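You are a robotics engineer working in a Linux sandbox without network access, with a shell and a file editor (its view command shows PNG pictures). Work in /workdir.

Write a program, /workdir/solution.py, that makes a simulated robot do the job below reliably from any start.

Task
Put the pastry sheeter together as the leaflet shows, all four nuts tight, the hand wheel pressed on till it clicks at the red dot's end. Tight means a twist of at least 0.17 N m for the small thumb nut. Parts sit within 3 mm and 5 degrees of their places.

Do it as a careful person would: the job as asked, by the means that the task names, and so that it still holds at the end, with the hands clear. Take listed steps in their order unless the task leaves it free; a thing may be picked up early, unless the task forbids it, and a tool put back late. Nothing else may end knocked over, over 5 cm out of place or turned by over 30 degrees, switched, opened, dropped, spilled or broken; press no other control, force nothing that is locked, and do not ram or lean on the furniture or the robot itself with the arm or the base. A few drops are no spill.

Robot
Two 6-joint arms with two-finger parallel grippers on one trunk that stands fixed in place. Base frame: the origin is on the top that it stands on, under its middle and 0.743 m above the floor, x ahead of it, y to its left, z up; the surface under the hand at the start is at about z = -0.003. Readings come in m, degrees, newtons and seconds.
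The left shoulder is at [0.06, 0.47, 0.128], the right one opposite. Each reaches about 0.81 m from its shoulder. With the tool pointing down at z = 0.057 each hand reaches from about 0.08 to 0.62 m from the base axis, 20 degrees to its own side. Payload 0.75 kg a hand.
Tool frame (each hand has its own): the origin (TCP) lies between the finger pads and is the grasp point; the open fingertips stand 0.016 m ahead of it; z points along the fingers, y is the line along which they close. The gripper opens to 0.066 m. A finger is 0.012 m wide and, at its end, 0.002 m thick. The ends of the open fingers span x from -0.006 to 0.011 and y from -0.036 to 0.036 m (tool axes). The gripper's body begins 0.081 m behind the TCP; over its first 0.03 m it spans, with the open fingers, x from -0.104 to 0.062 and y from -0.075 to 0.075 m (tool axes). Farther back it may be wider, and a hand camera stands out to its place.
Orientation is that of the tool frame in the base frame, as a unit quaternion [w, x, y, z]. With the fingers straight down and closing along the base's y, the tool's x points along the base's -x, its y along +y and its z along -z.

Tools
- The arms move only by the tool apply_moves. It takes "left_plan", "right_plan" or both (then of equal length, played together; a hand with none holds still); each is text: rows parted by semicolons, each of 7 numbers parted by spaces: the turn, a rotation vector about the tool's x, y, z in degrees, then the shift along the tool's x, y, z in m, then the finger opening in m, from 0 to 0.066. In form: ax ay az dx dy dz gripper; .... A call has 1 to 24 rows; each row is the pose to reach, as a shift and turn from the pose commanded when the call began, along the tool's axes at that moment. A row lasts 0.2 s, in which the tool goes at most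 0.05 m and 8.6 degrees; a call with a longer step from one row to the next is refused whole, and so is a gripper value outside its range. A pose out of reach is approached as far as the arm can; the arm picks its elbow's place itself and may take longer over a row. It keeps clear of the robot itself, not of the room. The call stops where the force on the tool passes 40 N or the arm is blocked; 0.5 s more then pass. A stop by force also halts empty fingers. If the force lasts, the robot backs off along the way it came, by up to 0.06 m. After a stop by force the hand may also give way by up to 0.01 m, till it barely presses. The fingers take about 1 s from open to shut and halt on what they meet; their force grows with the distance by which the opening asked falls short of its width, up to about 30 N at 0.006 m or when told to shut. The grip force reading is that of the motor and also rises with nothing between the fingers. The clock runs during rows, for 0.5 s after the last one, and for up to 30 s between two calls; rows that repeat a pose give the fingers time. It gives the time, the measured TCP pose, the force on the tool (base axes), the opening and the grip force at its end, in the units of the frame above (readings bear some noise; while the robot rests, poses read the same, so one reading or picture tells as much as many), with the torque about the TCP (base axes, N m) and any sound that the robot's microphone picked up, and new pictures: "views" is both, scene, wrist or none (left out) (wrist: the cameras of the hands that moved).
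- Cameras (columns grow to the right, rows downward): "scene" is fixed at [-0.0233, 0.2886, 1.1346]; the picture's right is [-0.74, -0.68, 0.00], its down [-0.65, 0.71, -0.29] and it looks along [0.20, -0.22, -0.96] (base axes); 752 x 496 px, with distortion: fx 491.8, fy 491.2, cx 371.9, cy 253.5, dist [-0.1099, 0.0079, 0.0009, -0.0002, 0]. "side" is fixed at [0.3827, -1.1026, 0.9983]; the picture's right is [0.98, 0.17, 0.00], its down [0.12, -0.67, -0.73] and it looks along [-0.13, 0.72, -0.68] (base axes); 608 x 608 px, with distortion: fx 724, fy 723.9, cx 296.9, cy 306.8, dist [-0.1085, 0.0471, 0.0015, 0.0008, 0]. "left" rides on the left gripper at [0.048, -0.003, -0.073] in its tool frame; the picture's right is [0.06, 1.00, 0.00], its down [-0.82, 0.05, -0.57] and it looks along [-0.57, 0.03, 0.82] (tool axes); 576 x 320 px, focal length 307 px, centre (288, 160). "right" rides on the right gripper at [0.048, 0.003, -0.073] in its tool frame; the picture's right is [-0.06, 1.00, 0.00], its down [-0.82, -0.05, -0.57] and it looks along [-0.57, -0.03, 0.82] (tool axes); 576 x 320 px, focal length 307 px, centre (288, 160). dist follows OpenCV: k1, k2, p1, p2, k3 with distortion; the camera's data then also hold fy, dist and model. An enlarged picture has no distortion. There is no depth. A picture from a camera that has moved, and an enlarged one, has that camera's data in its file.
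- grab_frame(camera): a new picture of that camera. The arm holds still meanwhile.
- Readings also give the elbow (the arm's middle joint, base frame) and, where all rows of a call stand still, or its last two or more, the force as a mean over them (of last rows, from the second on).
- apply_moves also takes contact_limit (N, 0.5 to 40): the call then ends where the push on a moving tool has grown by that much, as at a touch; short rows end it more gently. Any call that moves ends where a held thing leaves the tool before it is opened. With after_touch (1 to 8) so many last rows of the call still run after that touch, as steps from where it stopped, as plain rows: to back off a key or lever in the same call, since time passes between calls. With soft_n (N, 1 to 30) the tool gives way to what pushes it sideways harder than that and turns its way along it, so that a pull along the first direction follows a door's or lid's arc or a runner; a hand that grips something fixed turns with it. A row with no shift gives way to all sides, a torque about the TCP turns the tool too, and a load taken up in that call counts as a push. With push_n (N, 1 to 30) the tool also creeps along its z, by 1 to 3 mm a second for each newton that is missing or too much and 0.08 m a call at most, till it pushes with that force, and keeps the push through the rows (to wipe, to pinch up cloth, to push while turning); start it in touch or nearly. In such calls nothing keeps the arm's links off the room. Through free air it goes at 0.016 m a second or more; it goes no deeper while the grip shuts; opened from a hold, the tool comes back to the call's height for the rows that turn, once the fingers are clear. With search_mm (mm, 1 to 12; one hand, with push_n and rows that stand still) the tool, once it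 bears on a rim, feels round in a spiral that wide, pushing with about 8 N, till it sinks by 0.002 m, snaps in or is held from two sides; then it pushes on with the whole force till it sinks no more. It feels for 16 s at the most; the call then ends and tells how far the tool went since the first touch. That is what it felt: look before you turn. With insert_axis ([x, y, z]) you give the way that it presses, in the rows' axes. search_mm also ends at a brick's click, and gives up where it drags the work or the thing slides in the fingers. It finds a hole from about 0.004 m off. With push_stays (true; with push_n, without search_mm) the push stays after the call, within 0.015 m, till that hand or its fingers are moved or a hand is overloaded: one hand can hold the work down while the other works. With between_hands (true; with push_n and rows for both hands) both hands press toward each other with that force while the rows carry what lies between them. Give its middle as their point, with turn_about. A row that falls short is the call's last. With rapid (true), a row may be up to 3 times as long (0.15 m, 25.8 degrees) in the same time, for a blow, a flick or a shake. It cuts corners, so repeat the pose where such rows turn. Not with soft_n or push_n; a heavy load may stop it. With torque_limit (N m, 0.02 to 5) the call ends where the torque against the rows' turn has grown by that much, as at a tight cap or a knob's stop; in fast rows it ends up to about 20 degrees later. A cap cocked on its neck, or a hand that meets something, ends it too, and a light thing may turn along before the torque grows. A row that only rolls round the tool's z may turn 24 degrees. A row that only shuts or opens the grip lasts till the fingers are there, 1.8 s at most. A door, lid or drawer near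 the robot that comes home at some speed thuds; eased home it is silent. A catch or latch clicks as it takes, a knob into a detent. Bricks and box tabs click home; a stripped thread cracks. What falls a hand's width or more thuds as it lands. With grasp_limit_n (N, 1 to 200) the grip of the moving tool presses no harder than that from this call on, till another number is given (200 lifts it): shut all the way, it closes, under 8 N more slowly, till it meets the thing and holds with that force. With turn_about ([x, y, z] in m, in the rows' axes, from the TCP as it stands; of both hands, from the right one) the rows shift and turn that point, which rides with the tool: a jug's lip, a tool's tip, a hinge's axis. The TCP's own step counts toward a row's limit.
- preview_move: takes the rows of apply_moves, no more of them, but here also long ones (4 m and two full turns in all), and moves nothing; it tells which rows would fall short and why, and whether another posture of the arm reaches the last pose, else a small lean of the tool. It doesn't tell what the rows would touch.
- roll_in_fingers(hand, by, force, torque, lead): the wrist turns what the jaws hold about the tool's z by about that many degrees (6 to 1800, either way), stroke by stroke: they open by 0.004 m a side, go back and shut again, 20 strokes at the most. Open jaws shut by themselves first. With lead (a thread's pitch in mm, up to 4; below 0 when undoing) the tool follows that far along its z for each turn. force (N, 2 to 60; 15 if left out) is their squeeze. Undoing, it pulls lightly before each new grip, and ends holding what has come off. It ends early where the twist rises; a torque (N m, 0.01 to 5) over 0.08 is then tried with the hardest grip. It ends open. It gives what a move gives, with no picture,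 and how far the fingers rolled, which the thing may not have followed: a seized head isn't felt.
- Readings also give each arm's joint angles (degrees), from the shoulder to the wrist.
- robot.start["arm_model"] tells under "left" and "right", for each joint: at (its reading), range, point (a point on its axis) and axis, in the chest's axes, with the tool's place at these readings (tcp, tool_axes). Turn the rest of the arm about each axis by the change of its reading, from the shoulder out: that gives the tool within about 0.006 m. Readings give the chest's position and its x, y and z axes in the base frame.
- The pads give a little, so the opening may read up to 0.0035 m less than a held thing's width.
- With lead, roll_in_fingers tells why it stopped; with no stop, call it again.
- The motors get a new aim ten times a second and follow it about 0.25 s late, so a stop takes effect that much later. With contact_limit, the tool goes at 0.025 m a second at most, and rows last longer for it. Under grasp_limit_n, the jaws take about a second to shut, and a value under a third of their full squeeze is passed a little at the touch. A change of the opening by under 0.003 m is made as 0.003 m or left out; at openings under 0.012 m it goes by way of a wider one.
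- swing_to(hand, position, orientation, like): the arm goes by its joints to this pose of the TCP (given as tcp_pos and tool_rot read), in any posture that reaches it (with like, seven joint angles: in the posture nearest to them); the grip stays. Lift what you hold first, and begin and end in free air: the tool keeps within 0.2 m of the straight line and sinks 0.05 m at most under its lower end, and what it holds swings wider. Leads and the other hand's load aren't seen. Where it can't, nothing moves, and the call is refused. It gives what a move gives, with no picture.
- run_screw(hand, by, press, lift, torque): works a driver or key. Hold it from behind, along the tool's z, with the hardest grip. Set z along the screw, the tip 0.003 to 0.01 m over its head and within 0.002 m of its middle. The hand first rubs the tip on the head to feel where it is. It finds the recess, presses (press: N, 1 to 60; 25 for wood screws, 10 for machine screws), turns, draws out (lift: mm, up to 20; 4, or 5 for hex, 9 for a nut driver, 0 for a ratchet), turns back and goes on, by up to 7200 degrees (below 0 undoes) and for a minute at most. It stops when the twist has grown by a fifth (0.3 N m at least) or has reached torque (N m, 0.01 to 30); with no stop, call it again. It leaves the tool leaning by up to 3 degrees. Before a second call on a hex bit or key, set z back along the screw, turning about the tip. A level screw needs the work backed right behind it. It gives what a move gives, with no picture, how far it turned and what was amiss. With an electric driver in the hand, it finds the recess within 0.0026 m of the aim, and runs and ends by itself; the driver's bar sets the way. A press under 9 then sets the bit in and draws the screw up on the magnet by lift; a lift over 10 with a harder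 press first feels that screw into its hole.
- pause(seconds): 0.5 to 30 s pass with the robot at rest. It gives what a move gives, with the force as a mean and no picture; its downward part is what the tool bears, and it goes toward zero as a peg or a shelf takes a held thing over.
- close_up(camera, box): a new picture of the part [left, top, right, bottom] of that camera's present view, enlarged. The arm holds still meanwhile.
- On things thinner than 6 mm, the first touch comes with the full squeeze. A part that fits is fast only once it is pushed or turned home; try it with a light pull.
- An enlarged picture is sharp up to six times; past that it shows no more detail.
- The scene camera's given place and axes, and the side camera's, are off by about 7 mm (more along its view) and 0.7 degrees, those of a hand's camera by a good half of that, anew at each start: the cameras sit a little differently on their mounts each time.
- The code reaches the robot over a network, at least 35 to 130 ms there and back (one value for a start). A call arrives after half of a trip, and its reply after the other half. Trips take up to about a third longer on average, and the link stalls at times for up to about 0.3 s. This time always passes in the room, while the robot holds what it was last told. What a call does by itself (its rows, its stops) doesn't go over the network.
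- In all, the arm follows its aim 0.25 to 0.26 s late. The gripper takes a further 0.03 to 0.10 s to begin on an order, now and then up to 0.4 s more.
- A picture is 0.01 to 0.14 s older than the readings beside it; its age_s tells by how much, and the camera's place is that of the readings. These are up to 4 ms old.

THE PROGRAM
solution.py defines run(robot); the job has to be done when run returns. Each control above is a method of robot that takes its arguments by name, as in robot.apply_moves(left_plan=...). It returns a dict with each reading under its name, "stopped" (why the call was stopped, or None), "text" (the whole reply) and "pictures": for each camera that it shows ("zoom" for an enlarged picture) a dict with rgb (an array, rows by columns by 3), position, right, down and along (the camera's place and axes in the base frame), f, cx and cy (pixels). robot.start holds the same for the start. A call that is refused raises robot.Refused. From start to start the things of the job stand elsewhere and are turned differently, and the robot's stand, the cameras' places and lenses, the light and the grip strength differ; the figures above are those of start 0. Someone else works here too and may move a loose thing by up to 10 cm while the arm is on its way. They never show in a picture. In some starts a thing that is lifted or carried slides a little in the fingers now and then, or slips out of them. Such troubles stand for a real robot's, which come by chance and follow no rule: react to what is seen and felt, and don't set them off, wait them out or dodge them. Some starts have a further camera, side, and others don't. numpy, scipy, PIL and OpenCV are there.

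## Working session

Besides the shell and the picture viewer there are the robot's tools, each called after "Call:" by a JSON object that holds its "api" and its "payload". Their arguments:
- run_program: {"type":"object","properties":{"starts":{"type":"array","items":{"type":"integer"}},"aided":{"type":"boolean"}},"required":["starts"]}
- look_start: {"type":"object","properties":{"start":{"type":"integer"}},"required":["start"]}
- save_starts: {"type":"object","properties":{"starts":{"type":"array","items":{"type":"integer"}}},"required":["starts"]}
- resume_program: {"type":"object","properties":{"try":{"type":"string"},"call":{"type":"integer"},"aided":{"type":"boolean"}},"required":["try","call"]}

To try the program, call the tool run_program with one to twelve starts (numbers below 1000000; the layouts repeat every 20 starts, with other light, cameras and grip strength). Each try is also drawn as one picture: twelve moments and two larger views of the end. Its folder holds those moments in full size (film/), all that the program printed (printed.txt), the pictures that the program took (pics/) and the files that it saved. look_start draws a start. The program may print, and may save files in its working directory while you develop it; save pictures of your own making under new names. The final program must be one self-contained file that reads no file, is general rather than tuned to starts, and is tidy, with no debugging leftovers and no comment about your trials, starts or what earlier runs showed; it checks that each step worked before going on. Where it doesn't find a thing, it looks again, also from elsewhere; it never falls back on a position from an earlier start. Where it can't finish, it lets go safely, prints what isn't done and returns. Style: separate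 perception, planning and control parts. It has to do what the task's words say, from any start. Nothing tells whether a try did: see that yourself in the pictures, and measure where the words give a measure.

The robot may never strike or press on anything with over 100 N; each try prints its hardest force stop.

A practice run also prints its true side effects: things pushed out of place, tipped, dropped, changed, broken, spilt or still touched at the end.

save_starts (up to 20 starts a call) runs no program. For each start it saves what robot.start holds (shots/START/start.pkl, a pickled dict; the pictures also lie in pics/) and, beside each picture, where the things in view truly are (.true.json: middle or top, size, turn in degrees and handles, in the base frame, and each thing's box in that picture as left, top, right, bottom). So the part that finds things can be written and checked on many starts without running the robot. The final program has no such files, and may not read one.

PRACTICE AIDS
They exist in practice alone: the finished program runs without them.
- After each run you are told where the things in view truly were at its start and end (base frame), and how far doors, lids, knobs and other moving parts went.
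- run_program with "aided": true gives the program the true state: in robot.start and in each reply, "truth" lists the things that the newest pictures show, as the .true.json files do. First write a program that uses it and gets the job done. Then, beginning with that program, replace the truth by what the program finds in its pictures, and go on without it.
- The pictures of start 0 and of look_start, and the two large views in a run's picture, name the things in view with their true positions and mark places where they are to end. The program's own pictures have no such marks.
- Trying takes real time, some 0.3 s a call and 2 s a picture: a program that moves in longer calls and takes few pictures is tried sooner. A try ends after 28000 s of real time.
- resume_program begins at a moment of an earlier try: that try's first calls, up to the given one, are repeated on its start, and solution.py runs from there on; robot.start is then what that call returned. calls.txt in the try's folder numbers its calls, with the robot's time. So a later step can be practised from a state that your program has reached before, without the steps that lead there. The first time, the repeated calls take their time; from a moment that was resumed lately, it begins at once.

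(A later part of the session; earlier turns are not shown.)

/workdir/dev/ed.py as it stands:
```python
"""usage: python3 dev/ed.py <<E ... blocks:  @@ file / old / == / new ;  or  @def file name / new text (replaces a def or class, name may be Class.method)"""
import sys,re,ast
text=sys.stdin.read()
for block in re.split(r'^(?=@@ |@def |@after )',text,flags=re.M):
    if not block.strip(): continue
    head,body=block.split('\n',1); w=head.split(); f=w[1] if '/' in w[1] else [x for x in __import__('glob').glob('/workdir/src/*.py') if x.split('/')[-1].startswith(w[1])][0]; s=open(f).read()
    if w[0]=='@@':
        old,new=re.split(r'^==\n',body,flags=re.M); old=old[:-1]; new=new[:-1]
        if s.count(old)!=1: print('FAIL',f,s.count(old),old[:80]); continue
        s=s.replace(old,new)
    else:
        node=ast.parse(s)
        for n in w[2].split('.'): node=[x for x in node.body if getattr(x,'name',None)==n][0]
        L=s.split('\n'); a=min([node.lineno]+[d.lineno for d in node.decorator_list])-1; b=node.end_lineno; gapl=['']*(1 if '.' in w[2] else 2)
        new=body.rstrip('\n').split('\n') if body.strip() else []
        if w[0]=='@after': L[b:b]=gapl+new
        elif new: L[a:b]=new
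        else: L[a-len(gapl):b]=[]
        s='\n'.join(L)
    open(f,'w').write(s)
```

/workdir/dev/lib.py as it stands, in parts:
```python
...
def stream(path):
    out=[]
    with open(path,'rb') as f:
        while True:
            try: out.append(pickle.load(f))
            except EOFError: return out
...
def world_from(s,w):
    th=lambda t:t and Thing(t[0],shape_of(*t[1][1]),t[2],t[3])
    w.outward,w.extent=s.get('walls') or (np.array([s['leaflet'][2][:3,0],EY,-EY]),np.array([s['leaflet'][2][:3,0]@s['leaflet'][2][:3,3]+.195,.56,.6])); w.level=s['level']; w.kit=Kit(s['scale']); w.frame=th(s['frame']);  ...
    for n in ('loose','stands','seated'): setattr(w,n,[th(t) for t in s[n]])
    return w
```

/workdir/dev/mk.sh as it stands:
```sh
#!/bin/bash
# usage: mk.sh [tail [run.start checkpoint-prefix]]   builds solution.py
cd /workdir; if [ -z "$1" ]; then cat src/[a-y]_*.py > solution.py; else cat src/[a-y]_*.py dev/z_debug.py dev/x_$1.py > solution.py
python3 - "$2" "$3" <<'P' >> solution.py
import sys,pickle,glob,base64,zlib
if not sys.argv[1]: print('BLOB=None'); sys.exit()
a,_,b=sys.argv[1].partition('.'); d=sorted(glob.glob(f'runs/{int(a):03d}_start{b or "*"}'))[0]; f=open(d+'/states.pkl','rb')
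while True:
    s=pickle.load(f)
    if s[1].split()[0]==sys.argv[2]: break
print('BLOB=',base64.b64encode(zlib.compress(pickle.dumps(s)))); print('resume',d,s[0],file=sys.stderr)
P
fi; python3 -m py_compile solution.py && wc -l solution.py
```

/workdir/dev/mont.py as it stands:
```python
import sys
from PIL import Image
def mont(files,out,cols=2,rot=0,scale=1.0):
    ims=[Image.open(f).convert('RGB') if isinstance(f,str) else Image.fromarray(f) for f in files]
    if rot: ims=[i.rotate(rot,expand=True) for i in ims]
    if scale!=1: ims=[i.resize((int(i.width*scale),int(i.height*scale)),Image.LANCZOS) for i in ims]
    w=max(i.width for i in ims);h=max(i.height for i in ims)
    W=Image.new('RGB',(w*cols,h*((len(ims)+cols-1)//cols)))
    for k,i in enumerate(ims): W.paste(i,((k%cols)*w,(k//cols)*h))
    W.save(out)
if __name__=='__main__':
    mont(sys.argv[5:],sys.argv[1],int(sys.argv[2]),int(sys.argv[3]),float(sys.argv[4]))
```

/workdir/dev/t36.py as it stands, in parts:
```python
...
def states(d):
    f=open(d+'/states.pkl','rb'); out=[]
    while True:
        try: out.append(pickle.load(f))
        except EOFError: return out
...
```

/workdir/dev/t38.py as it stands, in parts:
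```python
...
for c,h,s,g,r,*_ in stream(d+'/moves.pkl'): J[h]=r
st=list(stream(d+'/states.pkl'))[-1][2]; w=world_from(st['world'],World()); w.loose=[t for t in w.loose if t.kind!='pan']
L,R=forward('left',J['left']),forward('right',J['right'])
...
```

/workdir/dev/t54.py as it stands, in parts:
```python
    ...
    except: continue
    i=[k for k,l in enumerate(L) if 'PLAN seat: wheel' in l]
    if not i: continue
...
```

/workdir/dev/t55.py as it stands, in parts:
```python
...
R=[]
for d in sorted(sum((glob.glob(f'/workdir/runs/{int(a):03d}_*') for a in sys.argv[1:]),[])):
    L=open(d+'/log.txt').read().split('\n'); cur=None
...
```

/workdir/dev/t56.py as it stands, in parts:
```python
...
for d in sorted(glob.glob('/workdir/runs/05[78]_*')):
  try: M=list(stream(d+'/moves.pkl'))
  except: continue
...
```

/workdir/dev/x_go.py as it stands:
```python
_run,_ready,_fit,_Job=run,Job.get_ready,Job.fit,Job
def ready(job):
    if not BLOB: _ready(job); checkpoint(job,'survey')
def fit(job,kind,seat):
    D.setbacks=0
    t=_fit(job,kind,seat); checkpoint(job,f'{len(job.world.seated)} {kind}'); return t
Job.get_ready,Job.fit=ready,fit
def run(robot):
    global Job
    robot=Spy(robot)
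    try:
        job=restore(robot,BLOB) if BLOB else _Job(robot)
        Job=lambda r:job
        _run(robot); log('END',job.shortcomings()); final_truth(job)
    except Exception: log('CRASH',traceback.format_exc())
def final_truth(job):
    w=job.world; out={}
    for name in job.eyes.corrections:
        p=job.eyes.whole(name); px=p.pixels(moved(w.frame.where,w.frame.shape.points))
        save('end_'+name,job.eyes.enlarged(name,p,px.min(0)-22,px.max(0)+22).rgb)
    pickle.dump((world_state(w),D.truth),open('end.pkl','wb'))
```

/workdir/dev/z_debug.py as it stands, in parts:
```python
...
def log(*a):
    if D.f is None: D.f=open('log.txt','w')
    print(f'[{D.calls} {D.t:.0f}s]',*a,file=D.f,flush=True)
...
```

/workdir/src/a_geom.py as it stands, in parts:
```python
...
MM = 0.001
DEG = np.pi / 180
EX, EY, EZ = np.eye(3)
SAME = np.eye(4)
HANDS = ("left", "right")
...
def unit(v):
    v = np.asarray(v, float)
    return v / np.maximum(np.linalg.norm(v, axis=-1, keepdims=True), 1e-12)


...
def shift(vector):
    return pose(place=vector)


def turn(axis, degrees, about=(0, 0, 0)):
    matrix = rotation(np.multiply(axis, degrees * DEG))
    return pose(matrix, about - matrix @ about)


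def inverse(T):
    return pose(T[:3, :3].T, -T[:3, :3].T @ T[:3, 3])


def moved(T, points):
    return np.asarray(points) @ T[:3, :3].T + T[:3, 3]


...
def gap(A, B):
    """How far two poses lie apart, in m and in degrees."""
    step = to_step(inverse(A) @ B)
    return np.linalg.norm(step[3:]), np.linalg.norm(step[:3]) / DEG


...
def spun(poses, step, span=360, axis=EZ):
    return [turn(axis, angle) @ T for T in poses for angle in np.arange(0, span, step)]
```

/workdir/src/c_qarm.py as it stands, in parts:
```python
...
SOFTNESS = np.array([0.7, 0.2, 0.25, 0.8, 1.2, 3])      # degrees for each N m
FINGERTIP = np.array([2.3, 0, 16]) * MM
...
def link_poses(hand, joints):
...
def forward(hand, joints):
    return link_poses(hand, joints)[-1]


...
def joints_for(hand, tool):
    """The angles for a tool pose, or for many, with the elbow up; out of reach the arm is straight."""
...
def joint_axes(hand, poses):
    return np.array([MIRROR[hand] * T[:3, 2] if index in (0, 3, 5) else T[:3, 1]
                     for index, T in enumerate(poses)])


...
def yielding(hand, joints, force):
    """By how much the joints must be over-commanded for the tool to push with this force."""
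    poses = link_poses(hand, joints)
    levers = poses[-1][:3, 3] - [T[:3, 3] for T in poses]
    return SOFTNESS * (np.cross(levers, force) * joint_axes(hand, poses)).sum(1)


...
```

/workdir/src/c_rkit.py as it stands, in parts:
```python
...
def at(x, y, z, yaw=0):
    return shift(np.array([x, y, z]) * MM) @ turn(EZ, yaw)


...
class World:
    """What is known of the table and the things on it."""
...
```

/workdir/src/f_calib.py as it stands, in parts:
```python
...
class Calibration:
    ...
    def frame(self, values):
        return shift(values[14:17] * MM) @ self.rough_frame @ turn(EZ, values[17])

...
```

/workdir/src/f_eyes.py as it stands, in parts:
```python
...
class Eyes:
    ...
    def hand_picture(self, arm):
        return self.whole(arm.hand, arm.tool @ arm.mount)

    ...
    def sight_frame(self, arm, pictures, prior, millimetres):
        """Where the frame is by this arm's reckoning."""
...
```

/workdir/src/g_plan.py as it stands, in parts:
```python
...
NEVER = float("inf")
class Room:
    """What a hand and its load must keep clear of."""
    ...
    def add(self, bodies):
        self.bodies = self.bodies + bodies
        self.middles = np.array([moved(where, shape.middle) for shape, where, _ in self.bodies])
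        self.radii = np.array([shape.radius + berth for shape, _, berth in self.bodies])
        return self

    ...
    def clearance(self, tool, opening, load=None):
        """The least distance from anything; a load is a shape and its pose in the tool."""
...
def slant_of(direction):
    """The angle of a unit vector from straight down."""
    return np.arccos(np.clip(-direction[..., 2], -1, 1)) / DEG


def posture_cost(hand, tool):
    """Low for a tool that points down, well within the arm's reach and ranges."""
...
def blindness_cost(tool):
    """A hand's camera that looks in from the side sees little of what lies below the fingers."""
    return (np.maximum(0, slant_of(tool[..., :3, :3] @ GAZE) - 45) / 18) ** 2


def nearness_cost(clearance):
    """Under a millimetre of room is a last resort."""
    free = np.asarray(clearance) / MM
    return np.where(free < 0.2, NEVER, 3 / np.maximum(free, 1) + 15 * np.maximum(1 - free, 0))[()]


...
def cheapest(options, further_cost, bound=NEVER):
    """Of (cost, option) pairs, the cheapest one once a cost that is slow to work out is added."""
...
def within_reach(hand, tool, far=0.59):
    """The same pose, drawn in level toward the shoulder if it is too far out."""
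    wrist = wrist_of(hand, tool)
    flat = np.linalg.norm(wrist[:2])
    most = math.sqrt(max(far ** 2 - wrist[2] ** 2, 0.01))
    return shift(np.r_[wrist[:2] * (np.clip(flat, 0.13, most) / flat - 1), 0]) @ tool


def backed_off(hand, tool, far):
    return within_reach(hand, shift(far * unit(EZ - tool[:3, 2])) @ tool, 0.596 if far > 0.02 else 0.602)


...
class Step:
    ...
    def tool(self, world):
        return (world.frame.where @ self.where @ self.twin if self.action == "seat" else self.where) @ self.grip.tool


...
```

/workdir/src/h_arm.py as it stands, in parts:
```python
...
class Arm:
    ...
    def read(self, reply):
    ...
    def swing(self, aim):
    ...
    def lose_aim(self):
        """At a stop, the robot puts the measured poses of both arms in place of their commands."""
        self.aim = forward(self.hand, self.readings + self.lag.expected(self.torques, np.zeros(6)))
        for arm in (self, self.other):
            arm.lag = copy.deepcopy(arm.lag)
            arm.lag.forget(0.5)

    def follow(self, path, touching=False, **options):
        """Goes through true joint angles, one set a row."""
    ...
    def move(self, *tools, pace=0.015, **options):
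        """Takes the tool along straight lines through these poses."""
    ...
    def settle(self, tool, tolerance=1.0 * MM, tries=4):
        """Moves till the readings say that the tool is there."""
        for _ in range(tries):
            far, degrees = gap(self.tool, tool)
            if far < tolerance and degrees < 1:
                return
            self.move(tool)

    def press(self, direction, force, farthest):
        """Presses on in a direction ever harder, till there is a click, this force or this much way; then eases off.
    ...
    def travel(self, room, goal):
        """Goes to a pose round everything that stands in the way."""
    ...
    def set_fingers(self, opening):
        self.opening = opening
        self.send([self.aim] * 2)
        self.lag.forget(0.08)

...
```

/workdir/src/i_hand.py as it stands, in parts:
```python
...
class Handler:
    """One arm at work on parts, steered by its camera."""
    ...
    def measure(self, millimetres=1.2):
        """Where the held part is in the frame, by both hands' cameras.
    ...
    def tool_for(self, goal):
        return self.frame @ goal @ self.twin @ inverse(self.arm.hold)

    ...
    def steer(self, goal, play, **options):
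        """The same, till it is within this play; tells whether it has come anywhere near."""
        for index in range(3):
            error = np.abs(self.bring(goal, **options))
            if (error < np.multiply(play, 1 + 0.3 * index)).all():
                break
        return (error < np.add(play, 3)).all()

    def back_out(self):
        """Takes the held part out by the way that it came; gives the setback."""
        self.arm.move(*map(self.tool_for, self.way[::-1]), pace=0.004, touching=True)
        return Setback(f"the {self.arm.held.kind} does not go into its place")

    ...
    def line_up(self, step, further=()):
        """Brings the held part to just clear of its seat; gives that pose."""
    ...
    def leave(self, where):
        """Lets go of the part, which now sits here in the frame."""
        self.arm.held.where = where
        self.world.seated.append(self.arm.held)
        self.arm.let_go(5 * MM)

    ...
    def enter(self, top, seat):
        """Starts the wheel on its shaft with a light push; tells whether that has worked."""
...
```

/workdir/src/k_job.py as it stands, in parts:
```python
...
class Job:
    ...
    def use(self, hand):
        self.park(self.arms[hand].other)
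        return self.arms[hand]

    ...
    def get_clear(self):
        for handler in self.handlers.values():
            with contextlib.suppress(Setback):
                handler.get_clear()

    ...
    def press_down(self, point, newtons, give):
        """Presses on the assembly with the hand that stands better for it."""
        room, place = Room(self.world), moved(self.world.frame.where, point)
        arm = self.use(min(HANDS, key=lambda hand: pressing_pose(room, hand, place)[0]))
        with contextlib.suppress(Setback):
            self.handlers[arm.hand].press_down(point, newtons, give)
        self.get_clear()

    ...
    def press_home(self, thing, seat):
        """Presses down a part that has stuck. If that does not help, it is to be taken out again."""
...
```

```bash
cd /workdir && cat dev/x_go.py > dev/x_wheel.py; cat >> dev/x_wheel.py <<'E'
def click_on(s,seat):
    arm=s.arm; R=arm.robot
    def raw(tag,rows=24,**k):
        plan='; '.join(['0 0 0 0 0 0 0']*rows)
        try: r=arm.read(R.apply_moves(**{s.hand+'_plan':plan},**k))
        except R.Refused: return
        log('EXP',tag,rows,k.get('push_n'),'F',np.round(arm.force,1),'axial %.1f'%(arm.force@s.frame[:3,0]),np.round(arm.told[:3,3]/MM,1),'clicks',arm.clicks)
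        return r
    def relax():
        arm.lose_aim(); arm.swing(arm.aim); s.measure(2.5); log('RELAXED',arm.force)
    def start(slant,n):
        s.steer(seat @ at(1, 0, 0), (30, 1.5, 1.5, 2, 1.2, 1.2), pace=0.002, touching=True)
        aside = unit(moved(inverse(s.frame @ seat) @ arm.tool, 0.6 * FINGERTIP) * (0, 1, 1))
        force=-n*s.frame[:3, :3] @ (EX + slant * aside); ex=yielding(s.hand,arm.joints,force)
        way=(forward(s.hand,arm.joints+ex)-arm.tool)[:3,3]; log('way',way/MM,'along',force@unit(way))
        return ex,np.linalg.norm(way),(arm.tool[:3,:3].T@unit(way)).tolist()
    ex,far,ax=start(.65,26)
    raw('single stays',24,insert_axis=ax,push_n=28,push_stays=True); relax()
    ex,far,ax=start(.65,26)
    raw('single',12,insert_axis=ax,push_n=28); raw('after',3); relax()
    ex,far,ax=start(.65,26)
    raw('two stays',10,insert_axis=ax,push_n=12,push_stays=True); raw('two stays',24,insert_axis=ax,push_n=28,push_stays=True); relax()
    ex,far,ax=start(.65,26); q=arm.joints
    for f in (.02,.035,.05): arm.follow([q+ex*f/far],True); log('ramp',arm.force)
    raw('on ramp',24,insert_axis=ax,push_n=28,push_stays=True); relax()
Handler.click_on=click_on
def stop(*a): raise RuntimeError('stop')
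Handler.back_out=stop
E
dev/mk.sh wheel 58.91 18
```

```text
3405 solution.py
resume runs/058_start91 1314
```

Call:
{"api": "resume_program", "payload": {"try": "058_start91", "call": 1314, "aided": true}}

```text
start 91: the program ran to its end; ended at 2275 s after 80 calls; force stops 0; side effects: sh wheel is still touched; picture: runs/060_start91/film.png
truly, at the start (base frame, m): sheeter frame middle [0.336, -0.028, 0.052], turned 171.0 degrees; flour pan middle [0.35, 0.391, -0.004], turned -19.0 degrees; brass bearing middle [0.235, -0.141, -0.001], turned 164.0 degrees; brass bearing middle [0.403, -0.179, -0.001], turned 147.0 degrees; blue gap block middle [0.12, -0.197, 0.009], turned 7.0 degrees; blue gap block middle [0.44, -0.341, 0.009], turned 55.0 degrees; black bearing middle [0.321, -0.33, 0.002], turned -158.0 degrees; black bearing middle [0.187, -0.154, 0.002], turned -170.0 degrees; steel drive roller middle [0.145, 0.286, 0.013], turned 177.0 degrees; white upper roller middle [0.21, 0.292, 0.013], turned 177.0 degrees; clamp bar middle [0.065, -0.083, -0.005], turned 25.0 degrees; feed board middle [0.359, 0.149, 0.014], turned -151.0 degrees; clamp bar middle [0.071, -0.256, -0.005], turned 104.0 degrees; feed board middle [0.482, 0.355, 0.014], turned 74.0 degrees; finger guard middle [0.166, 0.084, 0.013], turned -76.0 degrees; small thumb nut middle [0.318, -0.218, -0.002], turned 21.0 degrees
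truly, at the end (base frame, m): sheeter frame middle [0.336, -0.029, 0.052], turned 171.0 degrees; flour pan middle [0.336, -0.028, 0.01], turned 171.0 degrees; brass bearing middle [0.256, -0.016, 0.027], turned 171.0 degrees; blue gap block middle [0.416, -0.041, 0.054], turned 171.0 degrees; blue gap block middle [0.256, -0.016, 0.054], turned 171.0 degrees; black bearing middle [0.255, -0.016, 0.084], turned -9.0 degrees; black bearing middle [0.415, -0.041, 0.084], turned 171.0 degrees; steel drive roller middle [0.328, -0.027, 0.035], turned 81.0 degrees; white upper roller middle [0.336, -0.029, 0.072], turned -99.0 degrees; clamp bar middle [0.416, -0.041, 0.101], turned -9.0 degrees; feed board middle [0.328, -0.074, 0.027], turned -9.0 degrees; clamp bar middle [0.256, -0.016, 0.101], turned -9.0 degrees; feed board middle [0.343, 0.018, 0.027], turned 171.0 degrees; finger guard middle [0.341, 0.0, 0.079], turned 171.0 degrees; small thumb nut middle [0.26, 0.009, 0.114], turned 12.0 degrees; small thumb nut middle [0.412, -0.066, 0.114], turned -18.0 degrees
```

```bash
cd /workdir; grep -v "fit#" runs/060_start91/log.txt | cut -c1-220 | tail -n +8
```

```text
[1352 2235s]   z=43 err [-0.5 -0.2  0.1  0.6  0.5 -1.1] F [-1  0 -1] slip [-2.3  0.9 -2.1] 
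[1355 2237s]   z=43 err [-0.2 -0.1  0.1  0.4 -0.4  0.1] F [-2 -5  0] slip [-2.5  1.  -2.2] 
[1357 2241s]     F [-3. -0. -1.] 12 [212.6   4.9  62.5]
[1358 2241s]     F [-2.  0. -0.] 17 [212.6   4.9  62.5]
[1359 2242s]     F [ 1.  0. -2.] 17 [212.5   4.8  62.5]
[1359 2242s]  PRESSED right -1N clicks 0 F [ 1.  0. -2.]
[1364 2244s]   z=43 err [ 0.3 -0.   0.1  0.9  0.1  0.3] F [-2 -5 -1] slip [-2.3  1.1 -2.3] 
[1364 2244s] way [ 80.97 -50.09 -18.41] along 29.650035297405175
[1365 2248s]    > apply_moves stopped in row 15 (right hand): the arm was blocked; the commanded pose is now the measured one [  39.   11.    0.  115.   53.   59. -121.] [ 76.  30.   0.  80. -10.  67.  80.]
[1365 2248s] EXP single stays 24 28 F [-0.4 -1.6  0.3] axial 0.1 [210.4   2.9  60.6] clicks 0
[1368 2249s] RELAXED [-1.8 -0.6  1.8]
[1371 2251s]   z=43 err [ 0.2 -0.2  0.4  1.1  0.1  0.2] F [-1 -4  0] slip [-3.7  1.7 -2.9] 
[1371 2251s] way [ 80.3  -50.47 -19.44] along 29.695463902954877
[1372 2255s] EXP single 12 28 F [-17.1   7.4   8.7] axial 18.2 [212.3   2.5  59.7] clicks 0
[1373 2256s] EXP after 3 None F [-16.9   6.6   8.9] axial 17.9 [212.4   2.2  59.7] clicks 0
[1376 2257s] RELAXED [-1.4 -1.6 -1.1]
[1379 2259s]   z=43 err [ 0.1 -0.   0.3  1.2 -0.2 -0.2] F [-1 -6 -1] slip [-4.1  1.9 -3.4] 
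[1379 2259s] way [ 79.87 -51.36 -19.66] along 29.833858067202293
[1380 2263s] EXP two stays 10 12 F [-7.4  5.2  6.2] axial 8.3 [212.9   4.8  59.5] clicks 0
[1381 2265s]    > apply_moves stopped in row 10 (right hand): the arm was blocked; the commanded pose is now the measured one [  39.   11.    0.  115.   53.   59. -121.] [75. 29.  0. 81. -7. 65. 78.]
[1381 2265s] EXP two stays 24 28 F [-0.6 -1.   1. ] axial 0.4 [210.4   1.6  59.2] clicks 0
[1384 2266s] RELAXED [-1.9 -0.5  0.8]
[1387 2268s]   z=43 err [ 0.6 -0.4  0.1  1.3  0.4  0.3] F [-1 -5  0] slip [-5.6  2.4 -3.8] 
[1387 2268s] way [ 79.93 -50.73 -19.98] along 29.79385832485612
[1388 2270s] ramp [-4.2  3.   4.7]
[1389 2271s] ramp [-7.4  5.8  8.1]
[1390 2272s] ramp [-10.4   9.3  10.3]
[1391 2274s]    > apply_moves stopped in row 7 (right hand): the arm was blocked; the commanded pose is now the measured one [  39.   11.    0.  115.   53.   59. -121.] [75. 30.  0. 79. -8. 68. 82.]
[1391 2274s] EXP on ramp 24 28 F [-0.4 -1.5  2.1] axial 0.2 [212.8   2.1  58.3] clicks 0
[1394 2274s] RELAXED [-0.4  1.   0.4]
[1394 2274s] CRASH Traceback (most recent call last):
  File "solution.py", line 3369, in run
    _run(robot); log('END',job.shortcomings()); final_truth(job)
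    ~~~~^^^^^^^
  File "solution.py", line 3223, in run
    job.assemble()
    ~~~~~~~~~~~~^^
  File "solution.py", line 3202, in assemble
    self.fit(kind, seat)
    ~~~~~~~~^^^^^^^^^^^^
  File "solution.py", line 3361, in fit
    t=_fit(job,kind,seat); checkpoint(job,f'{len(job.world.seated)} {kind}'); return t
  File "solution.py", line 3182, in fit
    self.carry_out(step)
    ~~~~~~~~~~~~~~^^^^^^
  File "solution.py", line 3106, in carry_out
    elif not handler.seat(step) and step.thing.kind != "nut":
             ~~~~~~~~~~~~^^^^^^
  File "solution.py", line 3284, in g
    r=fn(*a,**k); log(fmt(r,*a,**k)); return r
  File "solution.py", line 2918, in seat
    return {"nut": self.screw_on, "wheel": self.slide_on}.get(step.thing.kind, self.drop_in)(step)
           ~~~~~~~~~~~~~~~~~~~~~~~~~~~~~~~~~~~~~~~~~~~~~~~~~~~~~~~~~~~~~~~~~~~~~~~~~~~~~~~~~^^^^^^
  File "solution.py", line 2894, in slide_on
    raise self.back_out()
          ~~~~~~~~~~~~~^^
  File "solution.py", line 3403, in stop
    def stop(*a): raise RuntimeError('stop')
                  ^^^^^^^^^^^^^^^^^^^^^^^^^^
RuntimeError: stop
```

```bash
cd /workdir && cat > dev/t57.py <<'E'
exec(open('/workdir/dev/lib.py').read())
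def comp(hand,q,S):
    P=link_poses(hand,q); J=np.cross(joint_axes(hand,P),P[-1][:3,3]-np.array([T[:3,3] for T in P]))
    return J.T@np.diag(S*DEG)@J
q=np.array([77,31,78,-13,70,86.]); Fr=turn(EZ,171)[:3,:3]; a=-Fr[:,0]
C=comp('right',q,SOFTNESS); print(C/MM); K=np.linalg.inv(C)
f=K@np.array([80.97,-50.09,-18.41])*MM; print('f',f, Fr.T@f); aside=-unit((Fr.T@f)*(0,1,1)); print(aside)
d1=unit(-Fr@(EX+.4*aside)); print(d1,'exp1 pred at 70mm',K@d1*.07, 'meas 23.1 7.2 -19.3')
print('exp2 pred at 50',f*50/97,'meas 10.4 -9.3 -10.3; at 70:',f*70/97,'17.1 -7.4 -8.7')
print('best',K@unit(K@a)*.07, .07*np.linalg.norm(K@a), 'pure',.07/np.linalg.norm(C@a))
E
python3 dev/t57.py
```

```text
[[ 3.22 -0.74  0.21]
 [-0.74  1.48  0.46]
 [ 0.21  0.46  1.24]]
f [ 21.36 -19.65 -11.15] [-24.17  16.07 -11.15]
[ 0.   -0.82  0.57]
[ 0.87 -0.45 -0.21] exp1 pred at 70mm [ 17.69  -8.58 -11.77] meas 23.1 7.2 -19.3
exp2 pred at 50 [ 11.01 -10.13  -5.75] meas 10.4 -9.3 -10.3; at 70: [ 15.41 -14.18  -8.05] 17.1 -7.4 -8.7
best [ 31.26  37.97 -33.8 ] 24.935520725665473 pure 20.36676341506591
```

```bash
cd /workdir && python3 dev/ed.py <<'E'
@after g_ pressing_pose
def best_push(hand, joints, axes, slant, newtons):
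    """The force with which a soft arm comes nearest to pushing this hard along the first of these axes.

    It may slant toward where the arm is stiff, and else should slant as given."""
    slants = np.array(list(itertools.product([1], *[np.linspace(-0.9, 0.9, 19)] * 2)))
    start = forward(hand, joints)
    gives = np.array([(forward(hand, joints + yielding(hand, joints, axis)) - start)[:3, 3] for axis in axes.T])
    reached = np.minimum(0.85 * LEASH / np.linalg.norm(slants @ gives, axis=1), newtons)
    allowed = np.minimum(33 / np.linalg.norm(slants, axis=1), newtons)
    best = np.argmax(np.minimum(reached, allowed) * (1 - 0.06 * np.linalg.norm(slants - slant, axis=1) ** 2))
    return allowed[best] * axes @ slants[best]
@@ h_
LEASH = 0.07    # the robot drops a command that lies much farther than this from its tool


==

@@ c_q
FINGERTIP =
==
LEASH = 0.07    # the robot drops a command that lies much farther than this from its tool
FINGERTIP =
E
sed -n 1,10p src/h_arm.py
cat dev/x_go.py > dev/x_wheel.py; cat >> dev/x_wheel.py <<'E'
def click_on(s,seat):
    arm=s.arm; R=arm.robot
    def raw(tag,rows=24,**k):
        plan='; '.join(['0 0 0 0 0 0 0']*rows)
        try: r=arm.read(R.apply_moves(**{s.hand+'_plan':plan},**k))
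        except R.Refused: return
        log('EXP',tag,rows,k.get('push_n'),'F',np.round(arm.force,1),'axial %.1f'%(arm.force@s.frame[:3,0]),np.round(arm.told[:3,3]/MM,1),'clicks',arm.clicks)
        return r
    def relax():
        arm.lose_aim(); arm.swing(arm.aim); s.measure(2.5); log('RELAXED',arm.force)
    def start(n):
        s.steer(seat @ at(1, 0, 0), (30, 1.5, 1.5, 2, 1.2, 1.2), pace=0.002, touching=True)
        aside = unit(moved(inverse(s.frame @ seat) @ arm.tool, 0.6 * FINGERTIP) * (0, 1, 1))
        force=best_push(s.hand,arm.joints,-s.frame[:3,:3],EX+.5*aside,n); ex=yielding(s.hand,arm.joints,force)
        way=(forward(s.hand,arm.joints+ex)-arm.tool)[:3,3]; log('force',force,'aside',aside,'way',way/MM,'along',force@unit(way))
        return ex,np.linalg.norm(way),(arm.tool[:3,:3].T@unit(way)).tolist()
    ex,far,ax=start(26); q=arm.joints
    for f in (.02,.035,.05,.055,.06,.065,.07,.075,.08,.085,.09):
        st=arm.follow([q+ex*f/far],True); log('ramp',f,arm.force,'axial %.1f'%(arm.force@s.frame[:3,0]),'dist %.0f'%(gap(arm.aim,arm.told)[0]/MM),st)
        if st: break
    relax()
    ex,far,ax=start(26)
    for rows in (6,3,2,2,2,2,2,2):
        if raw('creep',rows,insert_axis=ax,push_n=28)['stopped']: break
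    relax()
    ex,far,ax=start(26)
    raw('single',13,insert_axis=ax,push_n=30); relax()
Handler.click_on=click_on
def stop(*a): raise RuntimeError('stop')
Handler.back_out=stop
E
dev/mk.sh wheel 58.91 18
```

```text
# =============================================================================
# Control
# =============================================================================


class Setback(Exception):
    """A step did not work; it may be worth another go."""


class Knock(Setback):
3419 solution.py
resume runs/058_start91 1314
```

Call:
{"api": "resume_program", "payload": {"try": "058_start91", "call": 1314, "aided": true}}

```text
start 91: the program ran to its end; ended at 2295 s after 94 calls; force stops 0; side effects: none; picture: runs/061_start91/film.png
truly, at the start (base frame, m): sheeter frame middle [0.336, -0.028, 0.052], turned 171.0 degrees; flour pan middle [0.35, 0.391, -0.004], turned -19.0 degrees; brass bearing middle [0.235, -0.141, -0.001], turned 164.0 degrees; brass bearing middle [0.403, -0.179, -0.001], turned 147.0 degrees; blue gap block middle [0.12, -0.197, 0.009], turned 7.0 degrees; blue gap block middle [0.44, -0.341, 0.009], turned 55.0 degrees; black bearing middle [0.321, -0.33, 0.002], turned -158.0 degrees; black bearing middle [0.187, -0.154, 0.002], turned -170.0 degrees; steel drive roller middle [0.145, 0.286, 0.013], turned 177.0 degrees; white upper roller middle [0.21, 0.292, 0.013], turned 177.0 degrees; clamp bar middle [0.065, -0.083, -0.005], turned 25.0 degrees; feed board middle [0.359, 0.149, 0.014], turned -151.0 degrees; clamp bar middle [0.071, -0.256, -0.005], turned 104.0 degrees; feed board middle [0.482, 0.355, 0.014], turned 74.0 degrees; finger guard middle [0.166, 0.084, 0.013],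 turned -76.0 degrees; small thumb nut middle [0.318, -0.218, -0.002], turned 21.0 degrees
truly, at the end (base frame, m): sheeter frame middle [0.336, -0.028, 0.052], turned 171.0 degrees; flour pan middle [0.336, -0.028, 0.01], turned 171.0 degrees; brass bearing middle [0.416, -0.041, 0.027], turned 171.0 degrees; brass bearing middle [0.256, -0.015, 0.027], turned 171.0 degrees; blue gap block middle [0.416, -0.041, 0.054], turned 171.0 degrees; blue gap block middle [0.256, -0.015, 0.054], turned 171.0 degrees; black bearing middle [0.256, -0.015, 0.084], turned -9.0 degrees; black bearing middle [0.416, -0.041, 0.084], turned 171.0 degrees; steel drive roller middle [0.328, -0.027, 0.035], turned 81.0 degrees; white upper roller middle [0.336, -0.028, 0.072], turned -99.0 degrees; clamp bar middle [0.416, -0.041, 0.101], turned -9.0 degrees; feed board middle [0.328, -0.074, 0.027], turned -9.0 degrees; clamp bar middle [0.256, -0.015, 0.101], turned -9.0 degrees; feed board middle [0.343, 0.018, 0.027], turned 171.0 degrees; finger guard middle [0.341, 0.0, 0.079], turned 171.0 degrees; small thumb nut middle [0.26, 0.009, 0.114], turned 12.0 degrees
The sheeter is put together.
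```

```bash
cd /workdir; grep -v "fit#" $(ls -d runs/06*_start91 | tail -1)/log.txt | grep -v "^  \|    F " | cut -c1-170 | tail -n +8
```

```text
[1350 2234s]   z=43 err [ 0.2 -0.1 -0.1 -0.3  0.4 -0. ] F [1 2 0] slip [-0.5  2.  -4.3] 
[1355 2240s]  PRESSED right 0N clicks 0 F [0. 4. 0.]
[1360 2243s]   z=43 err [ 0.2 -0.3  0.7  6.7  0.2 -0.4] F [-4 -5 -1] slip [-0.2  2.2 -4.5] 
[1363 2245s]   z=43 err [-0.1 -0.2  0.2  6.8 -0.2 -0.6] F [-4 -6  0] slip [-0.1  2.2 -4.5] 
[1366 2247s]   z=43 err [ 0.2 -0.3  0.5  6.4  0.4 -0.5] F [-4 -6  1] slip [ 0.   2.3 -4.5] 
[1366 2247s] force [ 27.1   10.55 -15.6 ] aside [ 0.   -0.61  0.8 ] way [ 78.64 -17.43  -8.94] along 25.74867190368276
[1367 2249s] ramp 0.02 [-6.  -1.   4.4] axial 5.8 dist 18 None
[1368 2250s] ramp 0.035 [-9.2 -2.  11. ] axial 8.9 dist 32 None
[1369 2251s] ramp 0.05 [-15.3  -9.6   9.8] axial 13.6 dist 48 None
[1370 2252s] ramp 0.055 [-15.5  -7.1   9.6] axial 14.2 dist 53 None
[1371 2253s] ramp 0.06 [-17.2 -10.4   9.1] axial 15.3 dist 57 None
[1372 2254s] ramp 0.065 [-20.   -9.7  10.6] axial 18.2 dist 62 None
[1373 2255s] ramp 0.07 [-20.9  -9.7  11.8] axial 19.1 dist 67 None
[1374 2256s] ramp 0.075 [-22.3 -10.7  12. ] axial 20.3 dist 70 None
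[1375 2257s] ramp 0.08 [-21.6  -4.8  17.3] axial 20.8 dist 75 None
[1376 2258s]    > apply_moves stopped in row 2 (right hand): the arm was blocked; the commanded pose is now the measured one [  39.   11.    0.  115.   53.   59. -121.] [
[1376 2258s] ramp 0.085 [ 0.  -2.2  1.7] axial -0.3 dist 15 stopped in row 2 (right hand): the arm was blocked; the commanded pose is now the measured one
[1379 2259s] RELAXED [-0.3  0.   1.1]
[1380 2261s]    > apply_moves heard: snap
[1382 2261s]   z=43 err [ 1.1 -0.6  0.2 -0.8 -0.7  1.1] F [0 3 0] slip [ 3.9  2.1 -9.1] 
[1382 2261s] force [ 28.4   10.71 -12.93] aside [ 0.   -0.77  0.64] way [ 79.19 -19.87  -4.07] along 25.552838688704792
[1383 2264s] EXP creep 6 28 F [-10.8  -0.4   1.8] axial 10.6 [213.4  10.   58. ] clicks 1
[1384 2265s] EXP creep 3 28 F [-16.8  -3.6   2.6] axial 15.9 [213.1  10.5  57.9] clicks 1
[1385 2266s] EXP creep 2 28 F [-20.   -6.1   2.9] axial 18.6 [213.   11.4  58. ] clicks 1
[1386 2267s] EXP creep 2 28 F [-23.1 -10.1   1.8] axial 20.9 [212.8  11.8  58.3] clicks 1
[1387 2268s]    > apply_moves stopped in row 2 (right hand): the arm was blocked; the commanded pose is now the measured one [  39.   11.    0.  115.   53.   59. -121.] [
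[1387 2268s] EXP creep 2 28 F [-0.6 -2.8 -1.4] axial 0.1 [213.   11.   58.2] clicks 1
[1390 2269s] RELAXED [ 0.  -1.  -2.4]
[1393 2271s]   z=43 err [ 1.  -0.1 -0.  -0.7 -0.2  1.2] F [-1 -3 -1] slip [-1.7  1.7 -8.5] 
[1393 2271s] force [ 27.99   8.15 -10.16] aside [ 0.   -0.76  0.65] way [ 82.44 -20.68  -2.24] along 25.425619938354032
[1394 2275s]    > apply_moves stopped in row 13 (right hand): the arm was blocked; the commanded pose is now the measured one [  39.   11.    0.  115.   53.   59. -121.] 
[1394 2275s] EXP single 13 30 F [-0.1 -2.8 -1. ] axial -0.4 [212.   10.7  56.8] clicks 1
[1397 2276s] RELAXED [ 0.2 -1.6 -0.9]
[1399 2281s]  SEATED wheel [0. 0. 0. 0. 0. 0.] s=0.58 ok=1 
[1400 2282s] CHECKPOINT 1400 19 wheel MB 133
[1404 2295s] END []
```

```bash
cd /workdir && awk -F'[][ ]' '$2>=1364 && $2<=1382' runs/061_start91/log.txt | grep -v ramp | cut -c1-140; sed -n '1374,1384p' runs/061_start91/calls.txt; tail -5 runs/061_start91/calls.txt
```

```text
[1365 2247s]    fit#58 frame s=0.43/0.45 n=175 st=0.4 [ 0.04 -0.01 -0.02  0.33 -0.04  0.09]
[1366 2247s]    fit#59 wheel s=0.59/0.73 n=126 st=3.4 [ 0.07 -0.39 -0.2   2.86  5.02 -5.6 ]
[1366 2247s]    fit#60 wheel s=0.64/0.80 n=69 st=4.8 [ 0.27  0.24  0.   -2.82 -1.81 -2.46]
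[1366 2247s]    fit#61 wheel s=0.65/0.75 n=69 st=2.0 [ 0.56  0.11 -0.5  -2.88 -1.08 -2.99]
[1366 2247s]    fit#62 wheel s=0.58/0.73 n=126 st=4.9 [ 0.26 -0.52  0.14  4.85  6.9  -3.65]
[1366 2247s]    fit#63 wheel s=0.58/0.72 n=126 st=3.4 [ 0.56 -0.59 -0.31  2.83  6.1  -5.58]
[1366 2247s]   z=43 err [ 0.2 -0.3  0.5  6.4  0.4 -0.5] F [-4 -6  1] slip [ 0.   2.3 -4.5] 
[1366 2247s] force [ 27.1   10.55 -15.6 ] aside [ 0.   -0.61  0.8 ] way [ 78.64 -17.43  -8.94] along 25.74867190368276
[1376 2258s]    > apply_moves stopped in row 2 (right hand): the arm was blocked; the commanded pose is now the measured one [  39.   11.   
[1378 2259s]    fit#64 frame s=0.45/0.46 n=135 st=0.6 [ 0.1   0.24 -0.21  0.19  0.41  0.42]
[1379 2259s]    fit#65 wheel s=0.17/0.09 n=130 st=5.7 [-0.14  0.89 -1.11  0.74  0.19  2.61]
[1379 2259s]    fit#66 wheel s=0.26/0.04 n=72 st=2.5 [ 0.15 -0.69 -0.13 -0.35 -0.17  0.17]
[1379 2259s]    fit#67 wheel s=0.34/0.19 n=76 st=1.9 [ 0.3  -3.5   2.13 -1.24 -1.94 -3.81]
[1379 2259s]    fit#68 wheel s=0.18/0.11 n=135 st=3.3 [ 0.84  0.28 -0.67  1.9   1.96  2.11]
[1379 2259s]    fit#69 wheel s=0.51/0.55 n=131 st=5.2 [ 1.14 -6.13  1.67  3.22  8.97 -0.34]
[1379 2259s]    fit#70 wheel s=0.41/0.46 n=85 st=5.2 [ 4.98  2.63 -3.03  2.7   1.21 -0.6 ]
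[1379 2259s]    fit#71 wheel s=0.44/0.49 n=131 st=4.1 [ 1.63 -1.62  1.7  -0.19  3.31 -4.08]
[1379 2259s] RELAXED [-0.3  0.   1.1]
[1380 2261s]    > apply_moves heard: snap
[1381 2261s]    fit#72 frame s=0.43/0.52 n=156 st=1.8 [-0.34 -0.23  0.03  0.27  0.56 -0.42]
[1382 2261s]    fit#73 wheel s=0.51/0.62 n=121 st=4.7 [ 1.13 -0.01  1.37  1.46  6.02 -6.75]
[1382 2261s]    fit#74 wheel s=0.36/0.36 n=83 st=2.9 [ 0.22 -0.2  -0.55 -0.44  0.13  0.3 ]
[1382 2261s]    fit#75 wheel s=0.41/0.27 n=83 st=3.4 [ 1.08  1.11 -5.16  2.19  3.08  2.26]
[1382 2261s]    fit#76 wheel s=0.29/0.31 n=129 st=3.2 [ 0.97 -0.5   1.05 -1.    2.58 -3.36]
[1382 2261s]    fit#77 wheel s=0.47/0.50 n=133 st=3.5 [ 0.55 -1.32 -0.74  0.7   7.1  -2.48]
[1382 2261s]    fit#78 wheel s=0.41/0.31 n=86 st=4.7 [ 4.42  2.26 -2.29  3.03  1.4  -0.12]
[1382 2261s]    fit#79 wheel s=0.42/0.42 n=132 st=3.4 [ 1.12 -1.13  0.9   0.18  3.64 -3.77]
[1382 2261s]   z=43 err [ 1.1 -0.6  0.2 -0.8 -0.7  1.1] F [0 3 0] slip [ 3.9  2.1 -9.1] 
[1382 2261s] force [ 28.4   10.71 -12.93] aside [ 0.   -0.77  0.64] way [ 79.19 -19.87  -4.07] along 25.552838688704792
1374 2255.9 s apply_moves
1375 2256.9 s apply_moves
1376 2258.0 s apply_moves
1377 2258.7 s swing_to
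1378 2258.8 s grab_frame
1379 2259.2 s close_up
1380 2261.0 s apply_moves
1381 2261.1 s grab_frame
1382 2261.4 s close_up
1383 2263.7 s apply_moves
1384 2264.8 s apply_moves
1404 2294.7 s apply_moves
1405 2294.8 s grab_frame
1406 2294.8 s close_up
1407 2294.9 s grab_frame
1408 2295.0 s close_up
```

```bash
cd /workdir && cat > dev/t58.py <<'E'
exec(open('/workdir/dev/lib.py').read())
import glob
for d in sorted(sum((glob.glob(f'/workdir/runs/{int(a):03d}_*') for a in sys.argv[1:]),[])):
    L=open(d+'/log.txt').read().split('\n')
    i=[k for k,l in enumerate(L) if 'PLAN seat: wheel' in l]
    if not i: continue
    hand=L[i[-1]].split('wheel')[1].split()[0]; res=None
    for l in L[i[0]:]:
        if ' err [' in l: n0=int(l[1:].split()[0]); F=l.split('F [')[1].split(']')[0]
        if 'snap' in l or 'blocked' in l: res=(int(l[1:].split()[0])-n0,'B'*('blocked' in l)+'*'*('snap' in l),F); n1=n0
    if not res: continue
    q=[m for m in stream(d+'/moves.pkl') if m[1]==hand and m[0]<n1][-1][4]
    st=list(stream(d+'/states.pkl'))[-1][2]; a=-st['world']['frame'][2][:3,0]
    give=gap(forward(hand,q),forward(hand,q+yielding(hand,q,a)))[0]
    n=int(d.split('start')[-1])
    print(f'L{n%20}',d.split('/')[-1][1:].replace('_start','.'),hand[0],'steps',res[0],res[1],'~%.0f N'%(res[0]*2.1),'pre %.0f'%-(np.array(res[2].split(),float)@a),'max pure %.0f'%(.07/give))
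E
python3 dev/t58.py 54 55 56 57 58 | sort -V | awk '{k=$1; $1=""; a[k]=a[k]" |"$0} END{for(k in a) print k,a[k]}' | sort -V | sed 's/steps //g; s/max pure/mx/g'
```

```text
L0  | 54.60 l 8 * ~17 N pre -1 mx 36 | 57.80 l 11 * ~23 N pre -1 mx 37
L1  | 56.61 r 8 * ~17 N pre 4 mx 36 | 58.41 r 7 * ~15 N pre 6 mx 36
L2  | 56.62 r 6 * ~13 N pre 6 mx 44
L3  | 56.63 r 8 B* ~17 N pre 2 mx 16 | 58.83 r 8 B* ~17 N pre 1 mx 16
L4  | 56.64 l 9 * ~19 N pre 3 mx 35 | 58.44 l 9 * ~19 N pre 4 mx 35
L5  | 56.65 r 9 * ~19 N pre 6 mx 45 | 58.45 r 6 * ~13 N pre 4 mx 45
L6  | 54.46 l 6 * ~13 N pre -4 mx 21 | 56.66 r 6 B* ~13 N pre 3 mx 14
L7  | 54.47 r 7 * ~15 N pre 3 mx 40 | 56.67 r 7 * ~15 N pre 2 mx 39
L8  | 55.68 r 6 * ~13 N pre -1 mx 17 | 57.88 r 6 * ~13 N pre 3 mx 17 | 58.68 r 6 * ~13 N pre 4 mx 17
L9  | 55.69 l 7 B* ~15 N pre 2 mx 15 | 57.89 l 7 B* ~15 N pre 5 mx 16 | 58.49 l 6 * ~13 N pre -4 mx 16
L10  | 54.50 r 7 * ~15 N pre 4 mx 39 | 56.70 r 8 * ~17 N pre -2 mx 39 | 58.50 r 6 * ~13 N pre -3 mx 40
L11  | 55.71 r 10 B* ~21 N pre 0 mx 22 | 58.91 r 10 B ~21 N pre 1 mx 23
L12  | 57.72 r 7 * ~15 N pre 4 mx 32 | 57.92 r 7 * ~15 N pre 5 mx 32
L13  | 54.53 l 7 B ~15 N pre 0 mx 16 | 55.73 l 5 * ~10 N pre -1 mx 16
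L14  | 55.74 r 6 B* ~13 N pre -4 mx 15
L15  | 54.55 l 8 * ~17 N pre -2 mx 35 | 56.75 l 8 * ~17 N pre 4 mx 30
L16  | 55.56 r 9 * ~19 N pre 3 mx 36 | 57.76 r 8 * ~17 N pre 2 mx 35
L17  | 56.57 r 10 * ~21 N pre 4 mx 23 | 57.77 r 11 * ~23 N pre 4 mx 23 | 58.37 r 9 * ~19 N pre 3 mx 23
L18  | 55.58 l 10 * ~21 N pre 2 mx 43 | 57.78 l 10 * ~21 N pre 0 mx 42
L19  | 55.59 r 6 * ~13 N pre 5 mx 19 | 57.79 r 6 * ~13 N pre -0 mx 19
```

```bash
cd /workdir && python3 dev/ed.py <<'E'
@def g_ best_push
@@ c_q
LEASH = 0.07    # the robot drops a command that lies much farther than this from its tool
FINGERTIP =
==
FINGERTIP =
@@ h_
=====


class Setback
==
=====

LEASH = 0.07    # the robot drops a command that lies much farther than this from its tool


class Setback
@def g_ pressing_pose
def pressing_pose(room, hand, point, way):
    """The cost and the tool pose in which shut fingers stand best, and stiffest, to press on a point."""
    def further_cost(tool):
        joints = joints_for(hand, tool)
        give = gap(tool, forward(hand, joints + yielding(hand, joints, way)))[0]
        least = min(room.clearance(shift(-far * way) @ tool, 0) for far in (0, 0.015))
        return 3 * give / MM + 3 * nearness_cost(least - 2 * MM)

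    turns = spun([turn(EY, 180 - lean) @ T for lean in (0, 20, 35, 50, 62) for T in spun([SAME], 45)], 20)
    tools = shift(point - 7 * MM * way) @ turns @ shift(-FINGERTIP)
    costs = posture_cost(hand, tools) + 0.5 * blindness_cost(tools) + 6 * (1 - tools[:, :3, 2] @ way)
    return cheapest(zip(costs, tools), further_cost)
@def i_ Handler.click_on
    def click_on(self, seat):
        """Presses the wheel on; tells whether it has clicked, or is near enough to that to be let go.

        It is held off its middle, so the push slants toward the bore lest it jam."""
        arm, first = self.arm, self.tool_for(seat)
        for slant in (0.65, 0.3, 0.65):
            self.steer(seat @ at(1, 0, 0), (30, 1.5, 1.5, 2, 1.2, 1.2), pace=0.002, touching=True)
            aside = unit(moved(inverse(self.frame @ seat) @ arm.tool, 0.6 * FINGERTIP) * (0, 1, 1))
            arm.press(-self.frame[:3, 0], -26 * self.frame[:3, :3] @ (EX + slant * aside), 15 * MM)
            if gap(seat, self.measure(2.5))[0] < 4.5 * MM or arm.clicks:
                return True
            if gap(self.tool_for(seat), first)[1] > 9:
                break
        return False
@def i_ Handler.slide_on
    def slide_on(self, step):
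        arm, wheel, seat = self.arm, step.thing, step.where
        arm.clicks = 0
        is_started, hold = self.enter(self.line_up(step), seat), arm.hold
        is_on = is_started and self.click_on(seat)
        arm.hold = hold
        if not is_on:
            raise self.back_out()
        wheel.fast, tool = arm.clicks > 0, self.tool_for(seat)
        self.leave(seat @ step.twin)
        arm.move(tool, backed_off(self.hand, tool, 0.05), pace=0.006)
        return wheel.fast
@def i_ Handler.press_down
    def press_on(self, tool, way, newtons, give):
        """Presses with shut fingers on the assembly, which may give so far."""
        arm, self.frame = self.arm, self.world.frame.where
        arm.set_fingers(0.0)
        arm.travel(self.room(), within_reach(self.hand, shift(-0.015 * way) @ tool, 0.596))
        tool = inverse(self.frame) @ tool
        for millimetres in (2.5, 1.2):
            self.frame = self.eyes.sight_frame(arm, [self.eyes.hand_picture(arm)], self.frame, millimetres).where
            arm.settle(self.frame @ tool, 1.5 * MM)
        self.rebound = shift(-0.01 * way) @ arm.tool
        arm.move(shift(6 * MM * way) @ arm.tool, pace=0.002, touching=True)
        arm.press(way, newtons * way, give + 3 * MM)
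@def k_ Job.press_down
    def press_on(self, point, inward, newtons, give, rank=0):
        """Presses on a point of the assembly with the better hand for it, or the other; tells whether it clicked."""
        room, frame = Room(self.world), self.world.frame.where
        way = frame[:3, :3] @ inward
        options = {hand: pressing_pose(room, hand, moved(frame, point), way) for hand in HANDS}
        hand = sorted(HANDS, key=lambda hand: options[hand][0])[rank]
        arm, (cost, tool) = self.arms[hand], options[hand]
        arm.clicks = 0
        if cost < NEVER:
            with contextlib.suppress(Setback):
                self.use(hand)
                self.handlers[hand].press_on(tool, way, newtons, give)
            self.get_clear()
        return arm.clicks > 0

    def click_home(self, wheel):
        """Presses on the wheel's hub, where the hand that held it was too soft to make it click."""
        hub = moved(wheel.where, 8 * MM * EX)
        wheel.fast = any(self.press_on(hub, -EX, 32, 10 * MM, rank) for rank in (0, 1, 0, 1, 0))
@@ k_
self.press_down(thing.top, newtons, short)
==
self.press_on(thing.top, -EZ, newtons, short)
@@ k_
        elif not handler.seat(step) and step.thing.kind != "nut":
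            self.press_home(step.thing, step.where @ step.twin)
==
        elif handler.seat(step) or step.thing.kind == "nut":
            return
        elif step.thing.kind == "wheel":
            self.click_home(step.thing)
        else:
            self.press_home(step.thing, step.where @ step.twin)
E
cat > dev/t59.py <<'E'
exec(open('/workdir/dev/lib.py').read())
import glob,time
seen=set()
for d in sorted(sum((glob.glob(f'/workdir/runs/{int(a):03d}_*') for a in sys.argv[1:]),[]))[::-1]:
    n=int(d.split('start')[-1]); st=list(stream(d+'/states.pkl'))[-1]
    if 'wheel' not in st[1] or n%20 in seen: continue
    seen.add(n%20); w=world_from(st[2]['world'],World()); wh=w.seated[-1]; F=w.frame.where; way=-F[:3,0]; out=[]
    for hand in HANDS:
        t=time.time(); c,T=pressing_pose(Room(w),hand,moved(F@wh.where,8*MM*EX),way)
        if T is None: out.append('none'); continue
        q=joints_for(hand,T); g=gap(T,forward(hand,q+yielding(hand,q,way)))[0]
        out.append(f'{hand[0]} cost {c:.1f} max {.07/g:.0f}N lean {slant_of(T[:3,2]):.0f} along {T[:3,2]@way:.2f} clr {Room(w).clearance(T,0)/MM:.1f} touch {Room(w).clearance(shift(7*MM*way)@T,0)/MM:.1f} {time.time()-t:.1f}s')
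    print(f'L{n%20}',' | '.join(out))
E
dev/mk.sh go; python3 dev/t59.py 55 56 57 58 | sort -V
```

```text
3399 solution.py
L0 l cost 11.9 max 38N lean 50 along 0.73 clr 5.3 touch -1.4 1.7s | none
L1 none | r cost 11.8 max 47N lean 62 along 0.71 clr 5.6 touch 0.2 1.6s
L2 none | r cost 11.4 max 63N lean 50 along 0.49 clr 5.0 touch -2.0 1.8s
L3 l cost 17.5 max 32N lean 62 along 0.53 clr 4.4 touch -1.7 2.0s | r cost 24.2 max 16N lean 62 along 0.53 clr 4.4 touch -1.7 1.3s
L4 l cost 12.3 max 37N lean 50 along 0.69 clr 5.3 touch -1.7 1.7s | none
L5 none | r cost 10.2 max 78N lean 62 along 0.68 clr 5.7 touch -1.3 1.6s
L6 none | none
L7 none | none
L8 none | none
L9 none | none
L10 none | r cost 11.2 max 54N lean 62 along 0.75 clr 5.4 touch 0.1 1.8s
L11 none | r cost 25.3 max 22N lean 62 along 0.58 clr 3.0 touch -0.5 1.7s
L12 none | r cost 14.2 max 34N lean 50 along 0.48 clr 5.0 touch -2.0 1.7s
L13 none | none
L14 none | none
L15 l cost 12.9 max 37N lean 62 along 0.73 clr 6.8 touch 0.4 1.8s | none
L16 none | none
L17 none | r cost 23.4 max 23N lean 50 along 0.60 clr 3.1 touch -2.3 1.4s
L18 l cost 11.0 max 46N lean 62 along 0.77 clr 6.7 touch 0.6 1.7s | none
L19 none | none
```

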